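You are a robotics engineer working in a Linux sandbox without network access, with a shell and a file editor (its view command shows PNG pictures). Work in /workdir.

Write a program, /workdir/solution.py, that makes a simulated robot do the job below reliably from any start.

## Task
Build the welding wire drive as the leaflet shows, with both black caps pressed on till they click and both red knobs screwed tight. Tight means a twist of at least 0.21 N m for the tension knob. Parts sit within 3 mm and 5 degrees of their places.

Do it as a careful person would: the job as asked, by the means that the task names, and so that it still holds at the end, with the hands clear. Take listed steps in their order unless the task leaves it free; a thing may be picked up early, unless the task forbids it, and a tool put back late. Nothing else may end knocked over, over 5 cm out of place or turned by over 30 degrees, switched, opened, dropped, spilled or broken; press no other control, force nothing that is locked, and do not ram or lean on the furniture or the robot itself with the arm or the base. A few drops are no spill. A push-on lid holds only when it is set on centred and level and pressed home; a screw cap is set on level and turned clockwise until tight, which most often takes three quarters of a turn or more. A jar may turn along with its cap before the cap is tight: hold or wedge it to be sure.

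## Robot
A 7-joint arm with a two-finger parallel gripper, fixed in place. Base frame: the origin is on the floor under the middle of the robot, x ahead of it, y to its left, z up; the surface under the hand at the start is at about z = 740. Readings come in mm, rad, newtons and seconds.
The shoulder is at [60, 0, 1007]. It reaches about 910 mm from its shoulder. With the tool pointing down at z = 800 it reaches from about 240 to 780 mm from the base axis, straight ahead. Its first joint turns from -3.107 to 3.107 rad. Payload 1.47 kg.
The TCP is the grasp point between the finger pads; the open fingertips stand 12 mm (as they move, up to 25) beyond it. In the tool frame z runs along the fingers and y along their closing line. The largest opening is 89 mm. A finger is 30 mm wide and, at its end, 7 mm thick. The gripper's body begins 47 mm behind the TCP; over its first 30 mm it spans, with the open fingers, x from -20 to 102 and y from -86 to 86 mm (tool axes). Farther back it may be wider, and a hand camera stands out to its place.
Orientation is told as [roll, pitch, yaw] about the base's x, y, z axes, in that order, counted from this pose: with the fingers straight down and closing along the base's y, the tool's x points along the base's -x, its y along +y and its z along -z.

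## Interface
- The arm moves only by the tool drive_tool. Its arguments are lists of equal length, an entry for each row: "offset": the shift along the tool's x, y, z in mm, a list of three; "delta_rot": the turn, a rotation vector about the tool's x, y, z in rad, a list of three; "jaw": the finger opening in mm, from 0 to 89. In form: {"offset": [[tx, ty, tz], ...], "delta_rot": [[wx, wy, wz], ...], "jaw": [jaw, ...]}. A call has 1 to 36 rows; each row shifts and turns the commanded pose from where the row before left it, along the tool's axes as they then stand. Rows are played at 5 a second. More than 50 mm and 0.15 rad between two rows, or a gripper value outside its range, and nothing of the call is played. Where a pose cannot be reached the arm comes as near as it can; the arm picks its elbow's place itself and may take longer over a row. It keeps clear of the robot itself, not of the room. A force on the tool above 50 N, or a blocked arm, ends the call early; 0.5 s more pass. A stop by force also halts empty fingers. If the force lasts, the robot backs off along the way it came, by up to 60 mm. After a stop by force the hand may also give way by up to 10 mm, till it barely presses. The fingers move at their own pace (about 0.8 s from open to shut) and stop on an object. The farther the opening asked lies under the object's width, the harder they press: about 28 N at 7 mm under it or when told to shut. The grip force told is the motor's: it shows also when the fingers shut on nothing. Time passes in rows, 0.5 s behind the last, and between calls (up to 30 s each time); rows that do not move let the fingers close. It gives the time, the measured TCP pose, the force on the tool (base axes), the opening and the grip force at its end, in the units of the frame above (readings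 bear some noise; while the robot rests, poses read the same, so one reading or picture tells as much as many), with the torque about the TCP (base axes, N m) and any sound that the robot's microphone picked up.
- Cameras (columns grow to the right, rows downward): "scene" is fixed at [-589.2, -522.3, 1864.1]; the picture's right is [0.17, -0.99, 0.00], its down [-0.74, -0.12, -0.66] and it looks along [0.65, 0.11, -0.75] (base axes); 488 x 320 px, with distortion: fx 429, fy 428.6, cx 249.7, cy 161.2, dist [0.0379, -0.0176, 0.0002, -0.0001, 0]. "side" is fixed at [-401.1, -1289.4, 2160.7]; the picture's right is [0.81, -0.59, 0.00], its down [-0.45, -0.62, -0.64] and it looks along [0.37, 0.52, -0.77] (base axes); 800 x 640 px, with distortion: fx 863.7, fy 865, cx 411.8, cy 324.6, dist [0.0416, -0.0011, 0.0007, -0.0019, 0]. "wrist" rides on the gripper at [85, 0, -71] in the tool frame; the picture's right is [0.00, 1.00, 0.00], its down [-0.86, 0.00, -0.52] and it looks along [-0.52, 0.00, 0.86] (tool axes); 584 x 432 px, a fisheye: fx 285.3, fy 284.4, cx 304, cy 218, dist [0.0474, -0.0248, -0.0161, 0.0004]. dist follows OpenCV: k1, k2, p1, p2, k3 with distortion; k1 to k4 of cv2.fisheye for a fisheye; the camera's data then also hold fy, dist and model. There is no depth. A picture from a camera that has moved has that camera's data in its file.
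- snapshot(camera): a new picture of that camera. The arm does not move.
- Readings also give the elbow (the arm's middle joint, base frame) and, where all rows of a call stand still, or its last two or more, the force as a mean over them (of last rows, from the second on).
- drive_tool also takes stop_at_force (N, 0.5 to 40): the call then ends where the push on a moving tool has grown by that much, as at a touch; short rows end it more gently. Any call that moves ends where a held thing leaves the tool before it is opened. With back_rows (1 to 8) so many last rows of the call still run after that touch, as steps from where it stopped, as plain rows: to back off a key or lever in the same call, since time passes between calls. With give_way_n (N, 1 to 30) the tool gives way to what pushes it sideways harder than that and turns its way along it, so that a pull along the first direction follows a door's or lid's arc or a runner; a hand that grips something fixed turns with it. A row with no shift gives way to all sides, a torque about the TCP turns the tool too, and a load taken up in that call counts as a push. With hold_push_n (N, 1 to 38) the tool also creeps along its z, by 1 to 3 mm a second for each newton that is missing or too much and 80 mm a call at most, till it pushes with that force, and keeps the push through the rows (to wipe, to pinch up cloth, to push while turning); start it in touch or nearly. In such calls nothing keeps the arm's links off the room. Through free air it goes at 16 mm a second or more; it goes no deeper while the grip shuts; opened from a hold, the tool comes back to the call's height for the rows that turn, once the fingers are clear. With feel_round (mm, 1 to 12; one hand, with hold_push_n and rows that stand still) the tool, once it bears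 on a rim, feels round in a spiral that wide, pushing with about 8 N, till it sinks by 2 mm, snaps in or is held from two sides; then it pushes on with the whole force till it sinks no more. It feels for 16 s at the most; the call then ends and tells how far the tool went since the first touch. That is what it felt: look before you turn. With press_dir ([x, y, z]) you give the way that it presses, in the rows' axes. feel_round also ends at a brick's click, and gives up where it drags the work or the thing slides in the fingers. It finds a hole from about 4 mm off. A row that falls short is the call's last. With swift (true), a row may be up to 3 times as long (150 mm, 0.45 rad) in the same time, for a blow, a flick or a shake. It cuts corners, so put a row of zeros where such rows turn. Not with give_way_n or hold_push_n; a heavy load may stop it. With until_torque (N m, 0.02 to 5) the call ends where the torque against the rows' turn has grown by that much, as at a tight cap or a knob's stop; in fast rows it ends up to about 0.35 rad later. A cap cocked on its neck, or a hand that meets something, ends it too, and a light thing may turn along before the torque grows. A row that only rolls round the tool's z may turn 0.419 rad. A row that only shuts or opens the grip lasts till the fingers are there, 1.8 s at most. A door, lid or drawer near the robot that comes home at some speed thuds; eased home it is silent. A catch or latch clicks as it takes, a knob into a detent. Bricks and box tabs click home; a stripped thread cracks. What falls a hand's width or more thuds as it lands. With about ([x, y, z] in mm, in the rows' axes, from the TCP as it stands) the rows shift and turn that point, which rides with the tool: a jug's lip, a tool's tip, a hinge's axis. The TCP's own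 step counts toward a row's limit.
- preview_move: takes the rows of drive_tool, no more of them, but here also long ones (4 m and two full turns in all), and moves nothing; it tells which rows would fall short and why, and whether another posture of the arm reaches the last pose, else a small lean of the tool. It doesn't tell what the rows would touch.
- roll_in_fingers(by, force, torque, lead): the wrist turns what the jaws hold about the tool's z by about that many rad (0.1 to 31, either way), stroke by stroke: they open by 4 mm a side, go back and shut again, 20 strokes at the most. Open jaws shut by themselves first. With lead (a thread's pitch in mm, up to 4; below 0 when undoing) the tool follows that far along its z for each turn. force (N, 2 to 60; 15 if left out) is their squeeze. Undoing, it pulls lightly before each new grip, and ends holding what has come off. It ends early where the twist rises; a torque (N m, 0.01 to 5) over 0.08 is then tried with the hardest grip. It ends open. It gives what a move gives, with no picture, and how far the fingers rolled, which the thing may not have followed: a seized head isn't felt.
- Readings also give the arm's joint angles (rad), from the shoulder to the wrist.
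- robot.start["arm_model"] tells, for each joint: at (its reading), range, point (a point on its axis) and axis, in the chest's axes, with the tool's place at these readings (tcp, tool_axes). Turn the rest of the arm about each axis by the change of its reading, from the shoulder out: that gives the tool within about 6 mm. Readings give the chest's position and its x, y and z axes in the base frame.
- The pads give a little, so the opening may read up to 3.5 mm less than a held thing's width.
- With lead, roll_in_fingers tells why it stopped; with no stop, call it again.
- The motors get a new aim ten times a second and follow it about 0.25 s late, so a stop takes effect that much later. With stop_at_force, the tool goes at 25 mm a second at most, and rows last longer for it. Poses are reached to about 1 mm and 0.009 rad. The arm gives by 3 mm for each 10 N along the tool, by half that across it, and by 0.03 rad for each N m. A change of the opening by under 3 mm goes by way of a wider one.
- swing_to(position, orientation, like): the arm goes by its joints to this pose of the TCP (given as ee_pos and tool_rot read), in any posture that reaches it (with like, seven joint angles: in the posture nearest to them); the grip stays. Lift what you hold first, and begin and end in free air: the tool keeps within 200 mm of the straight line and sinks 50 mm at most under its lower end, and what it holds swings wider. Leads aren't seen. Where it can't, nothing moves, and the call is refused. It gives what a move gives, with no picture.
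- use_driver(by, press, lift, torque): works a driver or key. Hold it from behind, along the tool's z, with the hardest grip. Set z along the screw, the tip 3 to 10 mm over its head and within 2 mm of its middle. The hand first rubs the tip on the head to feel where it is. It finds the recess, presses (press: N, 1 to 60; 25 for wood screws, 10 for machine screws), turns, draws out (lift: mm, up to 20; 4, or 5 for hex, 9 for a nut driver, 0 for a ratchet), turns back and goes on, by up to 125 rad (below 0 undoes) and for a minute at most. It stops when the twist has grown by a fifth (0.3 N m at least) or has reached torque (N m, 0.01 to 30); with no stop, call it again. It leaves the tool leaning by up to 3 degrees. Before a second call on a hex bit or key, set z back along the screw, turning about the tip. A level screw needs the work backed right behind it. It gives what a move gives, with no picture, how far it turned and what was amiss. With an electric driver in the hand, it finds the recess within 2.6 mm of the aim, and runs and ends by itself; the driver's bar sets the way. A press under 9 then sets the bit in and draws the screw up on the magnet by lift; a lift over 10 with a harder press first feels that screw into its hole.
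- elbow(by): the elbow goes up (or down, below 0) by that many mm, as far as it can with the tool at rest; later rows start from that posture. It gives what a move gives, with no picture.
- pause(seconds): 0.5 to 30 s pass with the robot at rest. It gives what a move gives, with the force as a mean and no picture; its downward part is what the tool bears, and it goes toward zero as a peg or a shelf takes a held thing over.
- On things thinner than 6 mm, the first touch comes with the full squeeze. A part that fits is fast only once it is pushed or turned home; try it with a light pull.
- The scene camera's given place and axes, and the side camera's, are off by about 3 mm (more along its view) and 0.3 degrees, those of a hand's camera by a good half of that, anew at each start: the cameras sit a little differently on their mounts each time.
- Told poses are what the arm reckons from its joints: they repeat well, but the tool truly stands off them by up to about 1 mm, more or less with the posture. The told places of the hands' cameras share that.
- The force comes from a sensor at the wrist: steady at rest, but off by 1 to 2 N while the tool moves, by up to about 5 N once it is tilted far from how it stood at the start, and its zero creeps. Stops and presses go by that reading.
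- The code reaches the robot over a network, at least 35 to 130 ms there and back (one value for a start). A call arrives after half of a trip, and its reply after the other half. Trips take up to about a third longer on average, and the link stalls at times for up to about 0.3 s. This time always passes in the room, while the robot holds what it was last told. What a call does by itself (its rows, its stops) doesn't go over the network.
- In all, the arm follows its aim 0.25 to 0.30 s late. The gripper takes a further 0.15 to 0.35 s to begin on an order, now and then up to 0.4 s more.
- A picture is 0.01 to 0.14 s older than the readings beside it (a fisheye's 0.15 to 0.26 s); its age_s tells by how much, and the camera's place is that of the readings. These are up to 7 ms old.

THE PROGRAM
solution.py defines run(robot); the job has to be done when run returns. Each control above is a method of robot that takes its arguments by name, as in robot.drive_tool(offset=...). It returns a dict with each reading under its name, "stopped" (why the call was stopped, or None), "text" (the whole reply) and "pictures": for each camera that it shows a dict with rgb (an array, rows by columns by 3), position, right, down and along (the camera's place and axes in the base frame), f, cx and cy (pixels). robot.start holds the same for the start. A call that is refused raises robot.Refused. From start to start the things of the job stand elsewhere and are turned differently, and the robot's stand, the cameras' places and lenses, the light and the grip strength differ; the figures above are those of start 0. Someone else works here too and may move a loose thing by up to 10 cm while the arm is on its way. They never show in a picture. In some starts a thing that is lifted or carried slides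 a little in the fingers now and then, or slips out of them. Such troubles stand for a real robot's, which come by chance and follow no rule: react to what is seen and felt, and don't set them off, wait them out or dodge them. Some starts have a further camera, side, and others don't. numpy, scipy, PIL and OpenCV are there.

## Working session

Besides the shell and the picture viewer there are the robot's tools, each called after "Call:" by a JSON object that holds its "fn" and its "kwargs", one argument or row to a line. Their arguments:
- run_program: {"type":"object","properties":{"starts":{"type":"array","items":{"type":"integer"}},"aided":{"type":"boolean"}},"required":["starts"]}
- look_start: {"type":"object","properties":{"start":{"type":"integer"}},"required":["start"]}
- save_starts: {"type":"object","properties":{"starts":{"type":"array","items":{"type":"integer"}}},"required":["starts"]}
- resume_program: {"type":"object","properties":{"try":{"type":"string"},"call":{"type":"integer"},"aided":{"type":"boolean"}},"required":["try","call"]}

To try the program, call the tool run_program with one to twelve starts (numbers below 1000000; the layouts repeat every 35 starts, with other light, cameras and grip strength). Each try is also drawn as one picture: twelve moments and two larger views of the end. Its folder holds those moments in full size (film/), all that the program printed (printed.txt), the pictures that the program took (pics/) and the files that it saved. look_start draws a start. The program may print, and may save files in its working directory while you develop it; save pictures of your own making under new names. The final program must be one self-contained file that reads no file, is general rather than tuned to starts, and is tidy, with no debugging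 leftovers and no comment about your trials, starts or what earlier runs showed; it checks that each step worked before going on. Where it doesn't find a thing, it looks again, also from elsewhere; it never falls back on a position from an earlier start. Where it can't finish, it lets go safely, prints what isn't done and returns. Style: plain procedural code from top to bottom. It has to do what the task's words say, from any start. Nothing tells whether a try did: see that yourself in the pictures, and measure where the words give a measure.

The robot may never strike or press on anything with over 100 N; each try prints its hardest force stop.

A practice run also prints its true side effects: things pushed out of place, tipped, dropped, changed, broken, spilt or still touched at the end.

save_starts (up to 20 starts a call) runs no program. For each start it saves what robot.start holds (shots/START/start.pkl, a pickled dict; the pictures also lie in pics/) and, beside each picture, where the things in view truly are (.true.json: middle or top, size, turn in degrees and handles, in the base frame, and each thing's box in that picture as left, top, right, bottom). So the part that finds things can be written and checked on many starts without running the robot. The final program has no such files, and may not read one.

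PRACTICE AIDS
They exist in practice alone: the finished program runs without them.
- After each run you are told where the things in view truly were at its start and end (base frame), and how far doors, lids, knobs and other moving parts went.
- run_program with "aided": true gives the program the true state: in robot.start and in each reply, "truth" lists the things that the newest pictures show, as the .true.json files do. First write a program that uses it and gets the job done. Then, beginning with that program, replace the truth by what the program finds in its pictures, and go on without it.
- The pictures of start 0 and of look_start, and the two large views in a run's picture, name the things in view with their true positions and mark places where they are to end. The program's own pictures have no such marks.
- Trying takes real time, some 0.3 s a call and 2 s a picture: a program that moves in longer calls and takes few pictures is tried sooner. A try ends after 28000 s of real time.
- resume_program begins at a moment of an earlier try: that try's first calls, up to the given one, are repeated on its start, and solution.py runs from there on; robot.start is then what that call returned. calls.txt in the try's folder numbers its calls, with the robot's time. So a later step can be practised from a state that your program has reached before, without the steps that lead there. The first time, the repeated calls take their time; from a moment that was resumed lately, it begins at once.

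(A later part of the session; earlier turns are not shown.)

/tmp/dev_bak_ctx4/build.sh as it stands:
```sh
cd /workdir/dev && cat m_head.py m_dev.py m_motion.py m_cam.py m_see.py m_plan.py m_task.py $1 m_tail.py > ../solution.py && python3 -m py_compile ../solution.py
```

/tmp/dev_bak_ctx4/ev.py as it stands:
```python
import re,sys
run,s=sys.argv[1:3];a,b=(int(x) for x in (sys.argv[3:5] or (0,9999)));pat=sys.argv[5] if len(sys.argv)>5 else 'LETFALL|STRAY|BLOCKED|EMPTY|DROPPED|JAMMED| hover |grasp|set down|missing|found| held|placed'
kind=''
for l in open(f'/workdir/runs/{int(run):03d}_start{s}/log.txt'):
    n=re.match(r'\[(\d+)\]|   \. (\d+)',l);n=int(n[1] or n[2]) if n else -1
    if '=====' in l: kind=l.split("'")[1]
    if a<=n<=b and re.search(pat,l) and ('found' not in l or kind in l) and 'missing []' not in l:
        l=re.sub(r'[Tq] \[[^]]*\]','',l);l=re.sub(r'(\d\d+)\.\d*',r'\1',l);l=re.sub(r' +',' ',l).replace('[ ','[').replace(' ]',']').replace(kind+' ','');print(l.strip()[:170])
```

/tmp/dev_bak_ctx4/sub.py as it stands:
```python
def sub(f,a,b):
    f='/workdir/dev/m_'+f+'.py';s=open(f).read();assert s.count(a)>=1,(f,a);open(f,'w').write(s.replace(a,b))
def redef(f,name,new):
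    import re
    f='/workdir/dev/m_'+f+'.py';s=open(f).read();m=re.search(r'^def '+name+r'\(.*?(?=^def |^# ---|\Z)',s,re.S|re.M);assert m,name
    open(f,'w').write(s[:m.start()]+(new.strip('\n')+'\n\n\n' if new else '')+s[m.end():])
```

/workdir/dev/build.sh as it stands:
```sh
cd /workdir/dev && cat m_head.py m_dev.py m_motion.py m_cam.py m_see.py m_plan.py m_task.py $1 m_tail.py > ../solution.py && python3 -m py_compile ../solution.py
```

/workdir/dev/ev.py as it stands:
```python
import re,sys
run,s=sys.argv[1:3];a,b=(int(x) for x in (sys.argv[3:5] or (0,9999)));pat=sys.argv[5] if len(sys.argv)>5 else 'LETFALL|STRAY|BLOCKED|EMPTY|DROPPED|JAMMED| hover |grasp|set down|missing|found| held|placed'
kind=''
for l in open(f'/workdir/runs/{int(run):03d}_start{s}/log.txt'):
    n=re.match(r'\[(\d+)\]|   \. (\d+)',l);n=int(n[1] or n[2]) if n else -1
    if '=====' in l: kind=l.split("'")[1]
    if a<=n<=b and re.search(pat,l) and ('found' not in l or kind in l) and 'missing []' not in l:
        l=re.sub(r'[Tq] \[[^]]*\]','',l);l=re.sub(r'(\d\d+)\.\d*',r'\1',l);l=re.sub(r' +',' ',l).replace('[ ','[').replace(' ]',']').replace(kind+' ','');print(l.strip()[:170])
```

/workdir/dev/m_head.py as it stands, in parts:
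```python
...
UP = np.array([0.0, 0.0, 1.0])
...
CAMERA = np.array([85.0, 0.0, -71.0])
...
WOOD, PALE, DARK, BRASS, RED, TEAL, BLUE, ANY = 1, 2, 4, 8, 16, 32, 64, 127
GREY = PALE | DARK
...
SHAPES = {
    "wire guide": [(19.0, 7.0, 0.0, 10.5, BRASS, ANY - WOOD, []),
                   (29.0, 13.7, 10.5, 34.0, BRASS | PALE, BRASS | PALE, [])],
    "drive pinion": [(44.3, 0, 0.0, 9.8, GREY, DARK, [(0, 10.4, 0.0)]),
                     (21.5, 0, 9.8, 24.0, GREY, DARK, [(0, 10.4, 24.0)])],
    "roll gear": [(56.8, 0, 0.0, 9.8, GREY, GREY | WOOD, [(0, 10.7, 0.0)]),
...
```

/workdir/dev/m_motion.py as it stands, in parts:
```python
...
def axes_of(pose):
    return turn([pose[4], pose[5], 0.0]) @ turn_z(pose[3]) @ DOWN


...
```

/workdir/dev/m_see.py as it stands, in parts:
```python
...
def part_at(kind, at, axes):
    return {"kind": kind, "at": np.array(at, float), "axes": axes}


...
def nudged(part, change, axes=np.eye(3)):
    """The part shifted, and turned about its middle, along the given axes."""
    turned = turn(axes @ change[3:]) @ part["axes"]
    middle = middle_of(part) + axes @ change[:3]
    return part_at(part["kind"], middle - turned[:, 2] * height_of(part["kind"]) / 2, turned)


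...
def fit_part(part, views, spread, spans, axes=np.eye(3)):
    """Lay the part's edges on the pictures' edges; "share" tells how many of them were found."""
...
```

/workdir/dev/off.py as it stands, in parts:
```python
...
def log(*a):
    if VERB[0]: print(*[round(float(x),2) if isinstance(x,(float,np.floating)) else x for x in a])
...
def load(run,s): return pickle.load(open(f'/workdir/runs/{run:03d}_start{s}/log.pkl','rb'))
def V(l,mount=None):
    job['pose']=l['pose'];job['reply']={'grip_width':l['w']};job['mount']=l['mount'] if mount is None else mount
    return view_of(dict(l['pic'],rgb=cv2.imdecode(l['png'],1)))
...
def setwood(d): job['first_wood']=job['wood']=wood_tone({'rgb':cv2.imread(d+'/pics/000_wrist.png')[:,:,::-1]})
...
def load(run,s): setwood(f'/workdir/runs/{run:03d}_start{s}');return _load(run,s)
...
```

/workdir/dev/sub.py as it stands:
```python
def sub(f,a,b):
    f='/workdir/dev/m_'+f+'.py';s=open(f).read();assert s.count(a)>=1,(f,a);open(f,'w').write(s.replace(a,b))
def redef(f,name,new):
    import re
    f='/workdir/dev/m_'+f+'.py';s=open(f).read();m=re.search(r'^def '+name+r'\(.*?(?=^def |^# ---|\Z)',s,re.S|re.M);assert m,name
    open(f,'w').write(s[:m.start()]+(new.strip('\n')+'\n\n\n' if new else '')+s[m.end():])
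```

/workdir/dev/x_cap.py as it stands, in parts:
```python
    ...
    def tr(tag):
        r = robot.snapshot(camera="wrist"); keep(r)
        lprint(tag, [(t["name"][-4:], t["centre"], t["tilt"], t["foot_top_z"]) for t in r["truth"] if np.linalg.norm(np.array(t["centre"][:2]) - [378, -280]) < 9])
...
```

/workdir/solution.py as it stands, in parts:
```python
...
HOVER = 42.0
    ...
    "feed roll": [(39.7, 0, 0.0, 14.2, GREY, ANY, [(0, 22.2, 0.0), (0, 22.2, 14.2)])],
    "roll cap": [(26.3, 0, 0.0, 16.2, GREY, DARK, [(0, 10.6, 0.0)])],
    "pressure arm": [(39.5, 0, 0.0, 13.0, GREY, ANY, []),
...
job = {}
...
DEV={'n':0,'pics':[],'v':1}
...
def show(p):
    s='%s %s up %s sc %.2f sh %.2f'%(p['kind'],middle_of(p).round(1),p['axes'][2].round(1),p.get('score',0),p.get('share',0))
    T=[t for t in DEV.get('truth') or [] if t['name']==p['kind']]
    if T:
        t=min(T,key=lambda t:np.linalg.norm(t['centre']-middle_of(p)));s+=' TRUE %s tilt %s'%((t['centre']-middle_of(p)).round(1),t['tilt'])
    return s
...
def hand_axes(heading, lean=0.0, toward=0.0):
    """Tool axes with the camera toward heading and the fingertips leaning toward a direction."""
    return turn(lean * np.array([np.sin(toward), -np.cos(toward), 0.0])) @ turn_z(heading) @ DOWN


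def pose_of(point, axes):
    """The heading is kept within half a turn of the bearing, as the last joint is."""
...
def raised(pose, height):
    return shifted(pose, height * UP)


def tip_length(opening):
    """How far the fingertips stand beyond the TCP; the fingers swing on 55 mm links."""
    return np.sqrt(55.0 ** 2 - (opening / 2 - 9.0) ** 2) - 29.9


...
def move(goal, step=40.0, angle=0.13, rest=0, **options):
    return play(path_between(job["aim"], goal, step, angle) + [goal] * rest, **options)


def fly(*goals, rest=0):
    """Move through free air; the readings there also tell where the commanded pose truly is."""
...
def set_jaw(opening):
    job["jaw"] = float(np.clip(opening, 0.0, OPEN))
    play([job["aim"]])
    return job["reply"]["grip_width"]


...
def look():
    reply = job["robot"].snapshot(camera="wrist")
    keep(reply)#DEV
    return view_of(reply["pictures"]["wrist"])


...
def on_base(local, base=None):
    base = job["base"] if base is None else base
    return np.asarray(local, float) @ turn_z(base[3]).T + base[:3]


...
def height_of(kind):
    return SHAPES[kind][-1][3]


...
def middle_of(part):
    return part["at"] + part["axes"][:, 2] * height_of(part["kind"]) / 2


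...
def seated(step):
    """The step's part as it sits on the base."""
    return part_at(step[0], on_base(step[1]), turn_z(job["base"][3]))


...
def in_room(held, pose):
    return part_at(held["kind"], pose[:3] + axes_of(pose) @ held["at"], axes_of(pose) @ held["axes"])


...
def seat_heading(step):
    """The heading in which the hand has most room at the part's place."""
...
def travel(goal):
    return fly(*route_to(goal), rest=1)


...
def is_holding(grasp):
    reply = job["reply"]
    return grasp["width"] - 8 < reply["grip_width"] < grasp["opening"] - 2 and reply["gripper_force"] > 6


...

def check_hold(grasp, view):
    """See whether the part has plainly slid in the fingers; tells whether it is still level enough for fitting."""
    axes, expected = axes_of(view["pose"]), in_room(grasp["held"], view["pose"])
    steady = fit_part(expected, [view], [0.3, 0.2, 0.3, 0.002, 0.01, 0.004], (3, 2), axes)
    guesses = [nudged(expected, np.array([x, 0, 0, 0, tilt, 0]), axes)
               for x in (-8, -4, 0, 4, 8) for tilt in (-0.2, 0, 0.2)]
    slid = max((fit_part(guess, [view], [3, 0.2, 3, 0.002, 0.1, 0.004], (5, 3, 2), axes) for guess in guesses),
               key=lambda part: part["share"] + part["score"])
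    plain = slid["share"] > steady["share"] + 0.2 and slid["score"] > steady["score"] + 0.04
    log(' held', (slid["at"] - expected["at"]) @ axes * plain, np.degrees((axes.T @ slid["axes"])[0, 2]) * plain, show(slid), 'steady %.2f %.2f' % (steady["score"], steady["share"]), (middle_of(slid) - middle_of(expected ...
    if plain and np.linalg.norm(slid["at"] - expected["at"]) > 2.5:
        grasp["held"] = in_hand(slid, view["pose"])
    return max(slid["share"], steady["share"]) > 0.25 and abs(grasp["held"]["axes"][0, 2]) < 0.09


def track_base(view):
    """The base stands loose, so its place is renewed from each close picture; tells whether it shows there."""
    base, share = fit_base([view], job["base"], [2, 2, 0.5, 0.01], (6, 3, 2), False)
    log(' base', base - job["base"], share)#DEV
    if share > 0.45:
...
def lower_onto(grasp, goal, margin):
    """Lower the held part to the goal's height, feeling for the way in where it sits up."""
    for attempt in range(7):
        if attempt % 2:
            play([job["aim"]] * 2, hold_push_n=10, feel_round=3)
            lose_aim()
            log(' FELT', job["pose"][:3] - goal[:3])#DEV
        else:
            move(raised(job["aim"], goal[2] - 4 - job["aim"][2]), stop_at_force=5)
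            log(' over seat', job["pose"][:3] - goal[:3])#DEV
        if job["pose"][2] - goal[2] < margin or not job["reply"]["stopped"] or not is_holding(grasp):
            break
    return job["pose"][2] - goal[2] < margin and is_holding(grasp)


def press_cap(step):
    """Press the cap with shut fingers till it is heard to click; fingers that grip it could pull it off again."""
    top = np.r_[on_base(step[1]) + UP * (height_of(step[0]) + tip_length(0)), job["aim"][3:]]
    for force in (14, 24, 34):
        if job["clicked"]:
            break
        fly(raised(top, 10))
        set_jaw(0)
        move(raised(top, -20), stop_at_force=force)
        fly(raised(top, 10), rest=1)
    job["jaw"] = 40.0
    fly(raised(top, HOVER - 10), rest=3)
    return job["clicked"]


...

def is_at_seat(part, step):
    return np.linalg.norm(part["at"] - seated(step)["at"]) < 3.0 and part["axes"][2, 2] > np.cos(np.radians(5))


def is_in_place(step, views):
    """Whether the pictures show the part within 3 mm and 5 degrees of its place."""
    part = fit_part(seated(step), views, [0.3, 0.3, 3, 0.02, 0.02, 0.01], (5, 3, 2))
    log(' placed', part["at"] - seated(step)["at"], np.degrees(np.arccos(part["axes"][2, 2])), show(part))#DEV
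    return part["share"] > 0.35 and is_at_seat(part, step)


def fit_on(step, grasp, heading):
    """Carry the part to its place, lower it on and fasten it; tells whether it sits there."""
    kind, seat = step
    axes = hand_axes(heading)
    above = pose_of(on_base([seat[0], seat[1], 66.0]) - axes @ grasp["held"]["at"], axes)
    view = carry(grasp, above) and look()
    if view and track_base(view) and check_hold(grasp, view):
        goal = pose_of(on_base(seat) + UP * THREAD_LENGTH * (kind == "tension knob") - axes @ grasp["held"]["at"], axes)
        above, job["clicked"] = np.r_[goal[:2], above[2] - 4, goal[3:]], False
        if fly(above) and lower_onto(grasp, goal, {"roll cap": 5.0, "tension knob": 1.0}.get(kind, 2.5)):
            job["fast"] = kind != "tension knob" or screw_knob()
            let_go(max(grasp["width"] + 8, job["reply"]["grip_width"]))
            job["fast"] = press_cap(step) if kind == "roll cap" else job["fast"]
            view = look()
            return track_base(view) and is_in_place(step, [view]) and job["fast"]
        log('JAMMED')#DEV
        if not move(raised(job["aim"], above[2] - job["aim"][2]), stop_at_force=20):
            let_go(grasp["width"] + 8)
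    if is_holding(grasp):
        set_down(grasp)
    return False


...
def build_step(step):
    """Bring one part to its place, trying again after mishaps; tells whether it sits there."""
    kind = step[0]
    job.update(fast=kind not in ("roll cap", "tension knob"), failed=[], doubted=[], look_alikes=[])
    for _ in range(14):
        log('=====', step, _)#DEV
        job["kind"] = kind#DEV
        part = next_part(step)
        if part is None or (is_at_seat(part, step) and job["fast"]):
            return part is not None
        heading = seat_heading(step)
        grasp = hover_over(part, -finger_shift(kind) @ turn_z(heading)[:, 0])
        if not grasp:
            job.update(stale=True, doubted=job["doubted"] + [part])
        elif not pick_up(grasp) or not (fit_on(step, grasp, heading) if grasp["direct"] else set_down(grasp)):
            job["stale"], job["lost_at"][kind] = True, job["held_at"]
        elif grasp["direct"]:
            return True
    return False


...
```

```bash
cd /workdir; cat > dev/t34.py <<'E'
exec(open('/workdir/dev/off.py').read())
C=[]
for d in sorted(glob.glob('/workdir/runs/01[25]_*')):
    setwood(d);L=pickle.load(open(d+'/log.pkl','rb'))
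    for l in L:
        if l['kind']=='roll cap' and l['tag'] in('fit_on','look_again'):
            T=[t for t in l['truth'] if t['name']=='roll cap']
            if not T: continue
            t=min(T,key=lambda t:np.linalg.norm(t['centre']-l['pose'][:3]))
            if t['tilt']<2 and np.linalg.norm((t['centre']-l['pose'][:3])[:2])<8: C.append(('held' if l['w']<30 else 'seat' if l['tag']=='fit_on' else 'table',V(l),np.array(t['centre'])))
for dia,h in ((26.3,16.2),(25.8,16.0),(25.3,16.0),(24.8,16.0),(25.3,15.4)):
    SHAPES['roll cap']=[(dia,0,0.0,h,GREY,DARK,[(0,10.6,0.0)])];o={}
    for tag,v,c in C:
        p=part_at('roll cap',c-UP*h/2,np.eye(3));s=c-v['at'];s/=np.linalg.norm(s)
        ax=np.c_[np.cross(v['axes'][:,0],s),v['axes'][:,0],s]
        a=fit_part(p,[v],[2,2,.01,0,0,0],(4,3,2),ax)
        b=max((fit_part(nudged(a,np.r_[s*k,0,0,0]),[v],[2,2,3,0,0,0],(3,2),ax) for k in (-5,0,5)),key=lambda q:q['share'])
        o.setdefault(tag,[]).append([a['share'],a['score'],(b['at']-p['at'])@s])
    print(dia,h,*[f'{k} {len(x)} min {np.min(x,0)} med {np.median(x,0)}' for k,x in o.items()],sep='\n   ')
E
python3 dev/t34.py
```

```text
26.3
   16.2
   held 38 min [ 0.31  0.61 -5.  ] med [0.56 0.76 1.2 ]
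   seat 38 min [ 0.38  0.45 -0.73] med [0.67 0.6  2.19]
   table 20 min [ 0.55  0.84 -0.85] med [0.67 0.88 1.  ]
25.8
   16.0
   held 38 min [ 0.34  0.63 -6.14] med [0.52 0.77 3.81]
   seat 38 min [ 0.52  0.43 -3.19] med [ 0.71  0.59 -0.74]
   table 20 min [ 0.57  0.86 -4.36] med [ 0.65  0.9  -2.48]
25.3
   16.0
   held 38 min [ 0.36  0.62 -5.73] med [0.51 0.78 2.73]
   seat 38 min [ 0.53  0.43 -5.46] med [ 0.64  0.58 -3.61]
   table 20 min [ 0.51  0.84 -6.04] med [ 0.61  0.91 -5.05]
24.8
   16.0
   held 38 min [ 0.46  0.62 -3.68] med [0.64 0.78 1.24]
   seat 38 min [ 0.51  0.43 -7.19] med [ 0.59  0.57 -4.92]
   table 20 min [ 0.52  0.82 -7.29] med [ 0.62  0.91 -0.42]
25.3
   15.4
   held 38 min [ 0.35  0.63 -4.72] med [0.59 0.79 1.4 ]
   seat 38 min [ 0.47  0.43 -5.63] med [ 0.65  0.58 -3.75]
   table 20 min [ 0.57  0.83 -5.98] med [ 0.64  0.91 -4.85]
```

```bash
cd /workdir && cat > dev/t35.py <<'E'
exec(open('/workdir/dev/off.py').read());import re
f=lambda s:np.array(s.split(),float);n=0
for d in sorted(glob.glob('/workdir/runs/015_*')):
    L={l['n']:l for l in pickle.load(open(d+'/log.pkl','rb'))}
    for m in re.finditer(r'\[(\d+)\]  held \[(.*?)\] (\S+) (.*?) \[(.*?)\] up .*? sc (\S+) sh (\S+) TRUE \[(.*?)\] tilt (\S+) steady (\S+) (\S+) \[(.*?)\]',open(d+'/log.txt').read()):
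        l=L[int(m[1])];ax=axes_of(l['pose']);s=f(m[5])-(l['pose'][:3]+ax@CAMERA);s/=np.linalg.norm(s);sh=f(m[12]);tr=(sh+f(m[8]))@ax;ac=np.linalg.norm(np.cross(s,sh));n+=1
        plain=float(m[7])>float(m[11])+.2 and float(m[6])>float(m[10])+.04
        if plain or ac>1.6 or np.linalg.norm(tr)>2.2 or float(m[9])>2 or max(float(m[7]),float(m[11]))<.3: print(d[-2:],m[1],m[4][-5:],'plain' if plain else '-','across %.1f'%ac,(sh@ax).round(1),m[3],'true',tr.round(1),m[9],'sh',m[7],m[11],'sc',m[6],m[10])
print(n)
E
python3 dev/t35.py
```

```text
28 144 l cap plain across 1.1 [-5.9 -0.   4.6] -3.98 true [-0.5  0.1 -1.6] 0 sh 0.83 0.60 sc 0.93 0.84
28 174 e arm - across 0.3 [ 0.7  0.  -0.4] -0.0 true [ 0.5 -0.9 -2. ] 0 sh 0.76 0.80 sc 0.75 0.75
28 216  knob - across 0.0 [-2.5 -0.   2.8] -0.0 true [ 1.2  0.2 -2.1] 0 sh 0.64 0.38 sc 0.96 0.94
34 287 l cap plain across 0.4 [-3.8 -0.1  3.5] -4.3 true [-0.3 -0.3  0.3] 0 sh 0.72 0.47 sc 0.89 0.82
44 133 l cap plain across 0.7 [-4.3  0.1  3.5] -4.17 true [-1.2 -0.  -0.5] 0 sh 0.77 0.55 sc 0.80 0.75
46 211 l cap plain across 0.9 [-5.1 -0.   4. ] -3.67 true [-0.8 -0.2  0.6] 0 sh 0.94 0.53 sc 0.95 0.89
56 87 inion - across 2.5 [ 1.2 -0.  -5.1] -0.0 true [-0.  -0.4 -0.2] 0 sh 0.53 0.46 sc 0.73 0.72
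56 187  roll - across 5.5 [-8.8  0.   0.9] 0.0 true [ 2.5  0.7 -6.8] 25 sh 0.35 0.29 sc 0.54 0.42
56 236 l cap - across 2.0 [-6.  -0.1  3.4] -0.0 true [-1.3 -0.  -0.6] 0 sh 0.80 0.36 sc 0.73 0.73
59 141 l cap plain across 0.9 [-4.7  0.1  3.8] -4.45 true [-2.  -0.1  0.4] 0 sh 0.91 0.58 sc 0.83 0.77
68 40 guide plain across 2.9 [0.3 0.1 4.3] 1.91 true [ 1.3 -0.3  4.5] 0 sh 0.92 0.28 sc 0.98 0.82
68 147 l cap plain across 0.8 [-2.5  0.   3.8] -3.84 true [1.  0.  0.1] 0 sh 0.72 0.47 sc 0.86 0.80
68 167 l cap plain across 0.7 [-3.3 -0.   4.6] -3.67 true [ 0.5 -0.5  1.4] 0 sh 0.83 0.60 sc 0.95 0.88
130
```

```bash
cd /workdir && grep -l "PIC" runs/*/log.txt | wc -l; cat > /tmp/e.py <<'E'
exec(open('dev/sub.py').read())
sub('head','[(26.3, 0, 0.0, 16.2, GREY, DARK','[(25.9, 0, 0.0, 16.0, GREY, DARK')
redef('task','check_hold','''def check_hold(grasp, view):
    """Whether the picture shows the part in the fingers as it was taken.

    One picture can't tell a shift along its line of sight. A part that has been taken anew twice is fitted by feel.
    """
    axes, expected = axes_of(view["pose"]), in_room(grasp["held"], view["pose"])
    steady = fit_part(expected, [view], [0.3, 0.2, 0.3, 0.002, 0.01, 0.004], (3, 2), axes)
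    guesses = [nudged(expected, np.array([x, 0, 0, 0, tilt, 0]), axes)
               for x in (-8, -4, 0, 4, 8) for tilt in (-0.2, 0, 0.2)]
    best = max((fit_part(guess, [view], [3, 0.2, 3, 0.002, 0.1, 0.004], (5, 3, 2), axes) for guess in guesses),
               key=lambda part: part["share"] + part["score"])
    sight = middle_of(expected) - view["at"]
    across = np.linalg.norm(np.cross(middle_of(best) - middle_of(expected), sight)) / np.linalg.norm(sight)
    plain = best["share"] > steady["share"] + 0.2 and best["score"] > steady["score"] + 0.04
    slid = steady["share"] < 0.3 or (plain and (across > 2.3 or best["axes"][2, 2] < 0.99))
    log(' held', np.array([9.0 * slid, 0, 0]), across * slid, show(best), 'steady %.2f %.2f' % (steady["score"], steady["share"]), (middle_of(best) - middle_of(expected)).round(1))#DEV
    job["slides"] += int(slid)
    return max(best["share"], steady["share"]) > 0.25 and (not slid or job["slides"] > 2)
''')
redef('task','press_cap','''def over_cap(step, heading):
    """The pose in which the shut fingertips touch the top of the seated cap."""
    return pose_of(on_base(step[1]) + UP * (height_of(step[0]) + tip_length(0)), hand_axes(heading))


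def press_cap(top):
    """Press the cap with shut fingers till it is heard to click; fingers that grip it could pull it off again."""
    for force in (14, 24, 24, 32):
        if job["clicked"]:
            break
        fly(raised(top, 16))
        set_jaw(0)
        move(raised(top, -20), stop_at_force=force)
        fly(raised(top, 16), rest=1)
    job["jaw"] = 40.0
    fly(raised(top, HOVER - 10), rest=3)
    return job["clicked"]
''')
sub('task','''            job["fast"] = press_cap(step) if kind == "roll cap" else job["fast"]
            view = look()
            return track_base(view) and is_in_place(step, [view]) and job["fast"]
''','''            return finish(step, heading)
''')
redef('task','is_in_place','''def finish(step, heading):
    """With the hand just over the part: press it home if it is a cap, and see that it sits in its place."""
    if step[0] == "roll cap":
        job["fast"] = press_cap(over_cap(step, heading))
    view = look()
    if not track_base(view):
        return False
    part = fit_part(seated(step), [view], [0.3, 0.3, 3, 0.02, 0.02, 0.01], (5, 3, 2))
    log(' placed', part["at"] - seated(step)["at"], np.degrees(np.arccos(part["axes"][2, 2])), show(part))#DEV
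    return part["share"] > 0.35 and is_at_seat(part, step) and job["fast"]
''')
redef('task','is_at_seat','''def is_at_seat(part, step, slack=1.0):
    """Whether the part is within 3 mm and 5 degrees of its place, or so many times that."""
    near = np.linalg.norm(part["at"] - seated(step)["at"]) < 3.0 * slack
    return near and part["axes"][2, 2] > np.cos(np.radians(5 * slack))
''')
sub('task','failed=[], doubted=[], look_alikes=[])','clicked=False, slides=0,\n               failed=[], doubted=[], look_alikes=[])')
sub('task','''    for _ in range(14):
        log('=====', step, _)#DEV''','''    for attempt in range(14):
        log('=====', step, attempt)#DEV''')
sub('task','''        heading = seat_heading(step)
        grasp =''','''        heading = seat_heading(step)
        if kind == "roll cap" and attempt % 3 and is_at_seat(part, step, 2.5):
            job["stale"] = True
            if travel(raised(over_cap(step, heading), HOVER)) and finish(step, heading):
                return True
            continue
        grasp =''')
E
python3 /tmp/e.py; python3 dev/final.py; sed -n '/^def fit_on/,/^def withdraw/p' solution.py
```

```text
0
lines 1438 unused ['in_hand', 'run']
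def fit_on(step, grasp, heading):
    """Carry the part to its place, lower it on and fasten it; tells whether it sits there."""
    kind, seat = step
    axes = hand_axes(heading)
    above = pose_of(on_base([seat[0], seat[1], 66.0]) - axes @ grasp["held"]["at"], axes)
    view = carry(grasp, above) and look()
    if view and track_base(view) and check_hold(grasp, view):
        goal = pose_of(on_base(seat) + UP * THREAD_LENGTH * (kind == "tension knob") - axes @ grasp["held"]["at"], axes)
        above, job["clicked"] = np.r_[goal[:2], above[2] - 4, goal[3:]], False
        if fly(above) and lower_onto(grasp, goal, {"roll cap": 5.0, "tension knob": 1.0}.get(kind, 2.5)):
            job["fast"] = kind != "tension knob" or screw_knob()
            let_go(max(grasp["width"] + 8, job["reply"]["grip_width"]))
            return finish(step, heading)
        if not move(raised(job["aim"], above[2] - job["aim"][2]), stop_at_force=20):
            let_go(grasp["width"] + 8)
    if is_holding(grasp):
        set_down(grasp)
    return False


def look_closely(step, point):
    """Search for the step's part around a point, from four sides."""
    point = np.r_[point[:2], job["base"][2] + 15 * (job["sweeps"] % 3)]
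    stray = find_stray(seated(step), point, look_around(point), obstacles())
    return stray and dict(stray, stray=True)


def next_part(step):
    """Take the step's part off the list of loose ones, looking for it anew where things have changed."""
    kind = step[0]
    wanted = sum(other[0] == kind and other not in job["built"] for other in STEPS)
    for attempt in range(4):
        if job["stale"] or not any(part["kind"] == kind for part in job["parts"]):
            job["stale"] = not survey()
        if job["stale"]:
            continue
        places = [i for i, part in enumerate(job["parts"]) if part["kind"] == kind]
        part = None
        if len(places) < wanted and (kind in job["lost_at"] or not places):
            points = [job["lost_at"].get(kind, job["base"]), on_base([-80, 20, 0]), on_base([90, 20, 0])]
            part = look_closely(step, points[attempt % 3])
        if places and not part:
            part = found = job["parts"].pop(places[0])
            if not is_apart(found, job["doubted"]):
                part = look_closely(step, middle_of(found))
            if not part:
                job["look_alikes"].append(found)
                job["stale"] = True
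        if part:
            return part
    return None


def build_step(step):
    """Bring one part to its place, trying again after mishaps; tells whether it sits there."""
    kind = step[0]
    job.update(fast=kind not in ("roll cap", "tension knob"), clicked=False, slides=0,
               failed=[], doubted=[], look_alikes=[])
    for attempt in range(14):
        part = next_part(step)
        if part is None or (is_at_seat(part, step) and job["fast"]):
            return part is not None
        heading = seat_heading(step)
        if kind == "roll cap" and attempt % 3 and is_at_seat(part, step, 2.5):
            job["stale"] = True
            if travel(raised(over_cap(step, heading), HOVER)) and finish(step, heading):
                return True
            continue
        grasp = hover_over(part, -finger_shift(kind) @ turn_z(heading)[:, 0])
        if not grasp:
            job.update(stale=True, doubted=job["doubted"] + [part])
        elif not pick_up(grasp) or not (fit_on(step, grasp, heading) if grasp["direct"] else set_down(grasp)):
            job["stale"], job["lost_at"][kind] = True, job["held_at"]
        elif grasp["direct"]:
            return True
    return False


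def withdraw():
```

```bash
cd /workdir && cat > /tmp/e.py <<'E'
exec(open('dev/sub.py').read())
redef('plan','in_hand','')
E
python3 /tmp/e.py; python3 dev/final.py; cp solution.py dev/final_v2.py; cat > dev/x_press.py <<'E'

_lower, _press = lower_onto, press_cap
SKIP = {}
def lower_onto(grasp, goal, margin):
    n = len(job["built"])
    if grasp["held"]["kind"] == "roll cap" and n not in SKIP:
        SKIP[n] = 1
        move(raised(goal, 5), stop_at_force=3); log('LETFALL early', job["pose"][:3] - goal[:3])
        return True
    return _lower(grasp, goal, margin)
def press_cap(top):
    n = len(job["built"])
    if SKIP.get(n) == 1:
        SKIP[n] = 2
        return job["clicked"]
    return _press(top)
E
sh dev/build.sh x_press.py
```

```text
lines 1434 unused ['run']
```

Call:
{"fn": "run_program", "kwargs": {
  "starts": [102,104,2020],
  "aided": true
}}

```text
start 102: the program ran to its end; ended at 1130 s after 389 calls; force stops 0; side effects: none; picture: runs/025_start102/film.png
truly, at the start (base frame, mm): wire drive base middle [377.0, 386.0, 783.0], turned 145.0 degrees; drive pinion middle [130.0, 375.0, 752.0], turned 147.0 degrees; wire guide middle [-8.0, 506.0, 757.0], turned -144.0 degrees; roll gear middle [323.0, 740.0, 752.0], turned 103.0 degrees; feed roll middle [208.0, 257.0, 747.0], turned -27.0 degrees; pressure arm middle [497.0, 155.0, 752.0], turned -20.0 degrees; wire guide middle [111.0, 450.0, 757.0], turned 80.0 degrees; roll gear middle [37.0, 712.0, 752.0], turned 138.0 degrees; feed roll middle [151.0, 523.0, 747.0], turned 82.0 degrees; pressure arm middle [699.0, 277.0, 752.0], turned -166.0 degrees; roll cap middle [618.0, 318.0, 748.0], turned 35.0 degrees; tension knob middle [618.0, 228.0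, 752.0], turned 25.0 degrees; roll cap middle [393.0, 133.0, 748.0], turned 168.0 degrees; tension knob middle [322.0, 187.0, 752.0], turned 17.0 degrees; leaflet middle [558.0, 571.0, 873.0], turned -46.0 degrees
truly, at the end (base frame, mm): wire drive base middle [377.0, 385.0, 783.0], turned 145.0 degrees; drive pinion middle [427.0, 434.0, 788.0], turned 123.0 degrees; wire guide middle [402.0, 399.0, 784.0], turned 145.0 degrees; roll gear middle [377.0, 442.0, 788.0], turned 71.0 degrees; feed roll middle [451.0, 389.0, 793.0], turned -45.0 degrees; pressure arm middle [353.0, 409.0, 800.0], turned -35.0 degrees; wire guide middle [484.0, 342.0, 784.0], turned -33.0 degrees; roll gear middle [451.0, 390.0, 788.0], turned 105.0 degrees; feed roll middle [377.0, 443.0, 793.0], turned 72.0 degrees; pressure arm middle [427.0, 356.0, 800.0], turned 145.0 degrees; roll cap middle [377.0, 442.0, 810.0], turned -150.0 degrees; tension knob middle [328.0, 427.0, 824.0], turned 37.0 degrees; roll cap middle [451.0, 390.0, 810.0], turned -169.0 degrees; tension knob middle [453.0, 338.0, 824.0], turned 15.0 degrees; leaflet middle [558.0, 571.0, 873.0], turned -46.0 degrees
The wire drive is built: caps clicked, knobs tight.

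start 104: the program ran to its end; ended at 1188 s after 424 calls; force stops 0; side effects: none; picture: runs/025_start104/film.png
truly, at the start (base frame, mm): wire drive base middle [368.0, -354.0, 783.0], turned -137.0 degrees; drive pinion middle [279.0, -216.0, 752.0], turned -162.0 degrees; wire guide middle [580.0, -299.0, 757.0], turned -38.0 degrees; roll gear middle [604.0, -37.0, 752.0], turned -119.0 degrees; feed roll middle [685.0, -207.0, 747.0], turned -179.0 degrees; pressure arm middle [215.0, -267.0, 752.0], turned -66.0 degrees; wire guide middle [347.0, -158.0, 757.0], turned -94.0 degrees; roll gear middle [509.0, -104.0, 752.0], turned -101.0 degrees; feed roll middle [398.0, -43.0, 747.0], turned -108.0 degrees; pressure arm middle [216.0, -536.0, 752.0], turned 160.0 degrees; roll cap middle [128.0, -629.0, 748.0], turned 158.0 degrees; tension knob middle [153.0, -402.0, 752.0], turned 51.0 degrees; roll cap middle [56.0, -482.0, 748.0], turned 24.0 degrees; tension knob middle [196.0, -715.0, 752.0], turned 129.0 degrees; leaflet middle [675.0, -462.0, 873.0], turned -144.0 degrees
truly, at the end (base frame, mm): wire drive base middle [368.0, -354.0, 783.0], turned -137.0 degrees; drive pinion middle [330.0, -295.0, 788.0], turned -168.0 degrees; wire guide middle [359.0, -326.0, 784.0], turned -137.0 degrees; roll gear middle [312.0, -342.0, 788.0], turned -166.0 degrees; feed roll middle [378.0, -280.0, 793.0], turned 124.0 degrees; pressure arm middle [406.0, -311.0, 800.0], turned 43.0 degrees; wire guide middle [432.0, -258.0, 784.0], turned -137.0 degrees; roll gear middle [378.0, -280.0, 788.0], turned -129.0 degrees; feed roll middle [312.0, -342.0, 793.0], turned -128.0 degrees; pressure arm middle [340.0, -372.0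, 800.0], turned 43.0 degrees; roll cap middle [312.0, -342.0, 810.0], turned -167.0 degrees; tension knob middle [317.0, -394.0, 824.0], turned 48.0 degrees; roll cap middle [378.0, -280.0, 810.0], turned 70.0 degrees; tension knob middle [429.0, -288.0, 824.0], turned 148.0 degrees; leaflet middle [675.0, -462.0, 873.0], turned -144.0 degrees
The wire drive is built: caps clicked, knobs tight.

start 2020: the program ran to its end; ended at 1028 s after 359 calls; force stops 0; side effects: none; picture: runs/025_start2020/film.png
truly, at the start (base frame, mm): wire drive base middle [450.0, 478.0, 783.0], turned -43.0 degrees; drive pinion middle [366.0, 663.0, 752.0], turned -66.0 degrees; wire guide middle [2.0, 608.0, 757.0], turned -161.0 degrees; roll gear middle [328.0, 744.0, 752.0], turned 75.0 degrees; feed roll middle [240.0, 409.0, 747.0], turned -70.0 degrees; pressure arm middle [352.0, 285.0, 752.0], turned -155.0 degrees; wire guide middle [282.0, 364.0, 757.0], turned 129.0 degrees; roll gear middle [130.0, 769.0, 752.0], turned 24.0 degrees; feed roll middle [194.0, 617.0, 747.0], turned -20.0 degrees; pressure arm middle [511.0, 204.0, 752.0], turned 5.0 degrees; roll cap middle [547.0, 323.0, 748.0], turned -45.0 degrees; tension knob middle [592.0, 107.0, 752.0], turned 56.0 degrees; roll cap middle [658.0, 74.0, 748.0], turned -137.0 degrees; tension knob middle [636.0, 218.0, 752.0], turned -62.0 degrees
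truly, at the end (base frame, mm): wire drive base middle [450.0, 478.0, 783.0], turned -43.0 degrees; drive pinion middle [394.0, 436.0, 788.0], turned -81.0 degrees; wire guide middle [423.0, 467.0, 784.0], turned 138.0 degrees; roll gear middle [442.0, 422.0, 788.0], turned 49.0 degrees; feed roll middle [376.0, 483.0, 793.0], turned -109.0 degrees; pressure arm middle [404.0, 513.0, 800.0], turned -43.0 degrees; wire guide middle [349.0, 536.0, 784.0], turned 137.0 degrees; roll gear middle [376.0, 483.0, 788.0], turned 26.0 degrees; feed roll middle [441.0, 422.0, 793.0], turned -41.0 degrees; pressure arm middle [470.0, 452.0, 800.0], turned 138.0 degrees; roll cap middle [376.0, 483.0, 810.0], turned 58.0 degrees; tension knob middle [493.0, 430.0, 824.0], turned 64.0 degrees; roll cap middle [442.0, 422.0, 810.0], turned -93.0 degrees; tension knob middle [380.0, 535.0, 824.0], turned -48.0 degrees
The wire drive is built: caps clicked, knobs tight.
```

```bash
cd /workdir && python3 dev/final.py; python3 dev/rep.py 25 | cut -c1-700
```

```text
lines 1434 unused ['run']
start102 felt 4 snap 2 tight 2 true worst [1.4 0. ] | 61:err[-4.  1. -6.] 100:gear:down 157:cap:LETFALL 181:cap:missing ['roll cap'] 190:cap:STRAY 228:cap:LETFALL 253:cap:missing ['roll cap'] 261:cap:STRAY 300:arm:JAMMED 301:arm:down 303:err[-3.  1. -3.]
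start104 felt 4 snap 2 tight 2 true worst [1.3 0. ] | 68:pinion:EMPTY 101:pinion:EMPTY 203:cap:LETFALL 227:cap:missing ['roll cap'] 235:cap:STRAY 281:cap:LETFALL 305:cap:missing ['roll cap'] 313:cap:STRAY 320:cap:down 384:knob:down
start2020 felt 2 snap 2 tight 2 true worst [1.6 0. ] | 65:pinion:down 90:gear:down 115:gear:down 159:err[-1. -1. -4.] 170:cap:LETFALL 195:cap:missing ['roll cap'] 203:cap:STRAY 241:cap:LETFALL 261:cap:missing ['roll cap'] 269:cap:STRAY
```

```bash
cd /workdir; python3 dev/ev.py 25 102 289 301 'held|over seat|lower_onto|base' | sed 's/the tool went since the first touch/went/; s/lower_onto<fit_on//; s/<build_step//'| cut -c1-190; echo; python3 dev/ev.py 25 102 56 61 '.' | sed 's/the tool went since the first touch/went/' | cut -c1-170
```

```text
[289] base [401 399 774 2.53] 0.83
[297] base [-0.3 0.34 0.13 -0.] 0.99
[297] held [0. 0. 0.] 0.0 [426 356 849] up [0. -0. 1.] sc 0.70 sh 0.63 TRUE [0.8 -0.4 0.9] tilt 0 steady 0.65 0.40 [-0.8 0.3 -3.6]
. 299 647 lower_onto<lower_onto [426, 356, 829] F [-0.2, -1.2, 0.9] w 20 27 stopped in row 2: touch
[299] over seat [0.26 0.03 3.45]
. 300 664 lower_onto< [426, 356, 829] F [2.1, -2.3, 3.9] w 20 27 went: [-0.4, -0.1, -0.6]

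. 56 123 fly<fit_on<build_step [486, 344, 882] F [0.3, -0.4, -1.1] w 29 28
[56] err [0.13 -0.69 -0.03 2.63 -0.97 5.57] 42
. 57 127 lower_onto<lower_onto [486, 344, 818] F [-0.8, -0.9, -0.3] w 29 28 stopped in row 2: touch
[57] over seat [0.53 -0.69 7.22]
. 58 145 lower_onto<lower_onto<fit_on [485, 345, 811] F [2.7, -2.8, 7.3] w 29 27 went: [-1.5, 0.6, -0.1]
[58] FEL
. 59 146 set_jaw<let_go<fit_on [485, 345, 811] F [0.2, -0.4, -0.2] w 38 0.3
. 60 148 fly<let_go<fit_on [480, 346, 846] F [0.1, -0.5, 0.1] w 38 0.1
. 61 149 fly<let_go<fit_on [480, 346, 846] F [0.1, -0.5, -0.2] w 38 0.2
[61] err [-3.51 0.56 -6.39 -9.89 0.57 13] 1
```

```bash
cd /workdir && python3 - <<'E'
import glob,re,collections
C=collections.Counter()
for f in sorted(glob.glob('runs/01[2-5]_*/log.txt')+glob.glob('runs/025_*/log.txt')):
    L=open(f).read().split('\n')
    for i,l in enumerate(L):
        if '=====' in l: k=l.split("'")[1]
        if 'FELT' in l:
            to='stopped' not in L[i-1];C[k,to]+=1
            if k=='tension knob':
                g=lambda s:re.search(r'\[[^]]*\] F \[[^]]*\]',s)
                nx=[x for x in L[i+1:i+8] if 'screw_knob' in x][:1]
                print(f[5:16],'timeout' if to else L[i-1].split('stopped')[1][10:32],L[i-2][-22:],l[-20:],g(L[i-1])[0],'->',g(nx[0])[0] if nx else None)
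print(sorted(C.items()))
E
```

```text
012_start13  it sank and bears aga at [-0.    0.4   4.54]  [-0.5   0.8  -0.66] [509.2, -138.5, 853.1] F [0.6, 0.3, -0.1] -> [508.6, -138.1, 849.2] F [0.4, 0.0, -0.4]
012_start13  it sank and bears aga at [ 0.3  -0.11  3.74]  [-1.8  -0.11 -2.56] [514.2, 15.2, 851.9] F [1.0, 0.7, 1.0] -> [514.3, 15.4, 848.7] F [0.7, 0.1, 0.2]
012_start22  it sank and bears aga  seat [0.39 0.15 4.61]  [-1.01 -0.05 -0.69] [594.2, 187.3, 853.3] F [-0.5, 0.3, 0.6] -> [594.4, 187.6, 849.1] F [-0.6, 0.1, 0.2]
012_start29  it sank and bears aga at [-0.44 -0.07  3.92]  [-0.64  0.73 -1.08] [454.1, -414.3, 853.4] F [1.1, 0.4, 0.1] -> [454.5, -413.6, 848.1] F [0.7, -0.3, 0.1]
013_start5/ timeout at [-0.18 -0.93  6.32] 12.08  -1.93  -2.38] [506.9, 201.2, 850.3] F [-2.7, -0.1, 7.6] -> [520.5, 205.3, 846.8] F [-0.6, -0.5, -0.7]
013_start6/  it sank and bears aga  seat [0.42 0.12 4.84]  [-0.18  0.22 -2.16] [594.6, -178.9, 852.7] F [0.2, -0.9, 0.8] -> [594.2, -179.4, 849.3] F [-0.2, -0.7, 0.5]
014_start12  it sank and bears aga at [ 0.63 -0.43  4.4 ]  [-0.27 -0.23 -1.2 ] [329.8, 212.7, 853.9] F [-0.2, 0.2, 0.6] -> [330.1, 213.0, 850.1] F [-0.2, 0.6, 0.3]
014_start12 timeout at [-0.06  0.19  3.24]  [-2.16 -1.51 -0.76] [435.2, 322.0, 854.4] F [1.5, -8.2, 8.4] -> [436.7, 323.6, 850.5] F [-0.6, 0.3, -0.2]
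014_start14  it sank and bears aga  seat [0.39 0.41 5.83]  [-2.31 -1.59 -0.77] [462.6, 399.1, 853.6] F [-0.1, 0.2, 1.1] -> [462.1, 398.1, 850.1] F [-0.4, 0.0, 0.5]
014_start20  it sank and bears aga at [-0.65 -0.69  3.43]  [-1.15 -1.19 -2.47] [519.9, 284.1, 853.8] F [0.5, -0.5, 0.4] -> [519.3, 284.4, 850.8] F [0.4, -0.4, -0.3]
014_start20  it sank and bears aga  seat [0.39 0.15 3.79]  [-0.31 -0.35 -2.51] [399.0, 379.3, 854.1] F [0.0, -0.8, 0.3] -> [398.9, 379.0, 850.7] F [0.6, -0.1, -0.3]
015_start28  it sank and bears aga at [-0.78  0.09  4.24]  [-1.18  0.39 -0.46] [493.9, 243.3, 852.6] F [0.1, 0.4, 0.8] -> [494.8, 243.8, 849.1] F [-0.5, -0.4, -0.1]
015_start44  it sank and bears aga  seat [0.27 0.5  5.69]  [-1.03 -0.3  -0.41] [469.0, 307.4, 853.6] F [0.5, 0.3, 0.9] -> [468.7, 306.9, 849.5] F [0.6, -0.4, 0.5]
015_start46  it sank and bears aga at [-0.17  0.52  4.16]  [-0.87 -0.58 -0.44] [401.3, 366.5, 854.1] F [-0.2, -0.4, 1.1] -> [401.7, 367.1, 850.4] F [-0.1, 0.6, 0.9]
015_start56  it sank and bears aga at [-0.14 -0.51  4.14]  [-0.14 -0.81 -1.16] [314.1, 352.5, 854.0] F [-0.3, 0.0, 0.0] -> [313.6, 352.3, 850.1] F [0.5, 0.2, 0.0]
025_start10  it sank and bears aga at [-0.05 -0.93  4.1 ]  [-0.45 -0.13 -1.9 ] [429.2, -288.6, 852.3] F [-0.8, 0.0, 0.5] -> [428.7, -288.0, 848.7] F [-0.8, -0.1, 0.6]
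[(('feed roll', False), 37), (('feed roll', True), 10), (('pressure arm', False), 24), (('pressure arm', True), 8), (('roll cap', False), 29), (('roll cap', True), 15), (('roll gear', False), 8), (('tension knob', False), 14), (('tension knob', True), 2), (('wire guide', False), 17), (('wire guide', True), 4)]
```

```bash
cd /workdir; python3 - <<'E'
import glob,re,numpy as np
v=[]
for f in glob.glob('runs/01[245]_*/log.txt')+glob.glob('runs/025_*/log.txt'):
    for l in open(f):
        if '=====' in l: k=l.split("'")[1]
        if 'FELT' in l: v.append((round(float(np.hypot(*np.array(l.split('[')[2].split(']')[0].split(),float)[:2])),1),k[-4:]))
print(len(v),sorted(v)[-12:])
E
cat > /tmp/e.py <<'E'
exec(open('dev/sub.py').read())
sub('task','''    """Lower the held part to the goal's height, feeling for the way in where it sits up."""''','''    """Lower the held part, feeling for the way in where it sits up; tells whether it has come to the goal."""''')
sub('task','''    return job["pose"][2] - goal[2] < margin and is_holding(grasp)''','''    miss = job["pose"] - goal
    return miss[2] < margin and np.hypot(*miss[:2]) < 6 and is_holding(grasp)''')
E
python3 /tmp/e.py; python3 dev/final.py; cp solution.py dev/final_v3.py
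```

```text
129 [(2.5, 'roll'), (2.6, 'knob'), (2.6, 'roll'), (2.7, 'roll'), (2.8, 'knob'), (2.8, 'uide'), (2.9, ' cap'), (2.9, 'uide'), (3.2, 'roll'), (3.9, ' cap'), (4.6, 'roll'), (6.2, 'roll')]
lines 1435 unused ['run']
```

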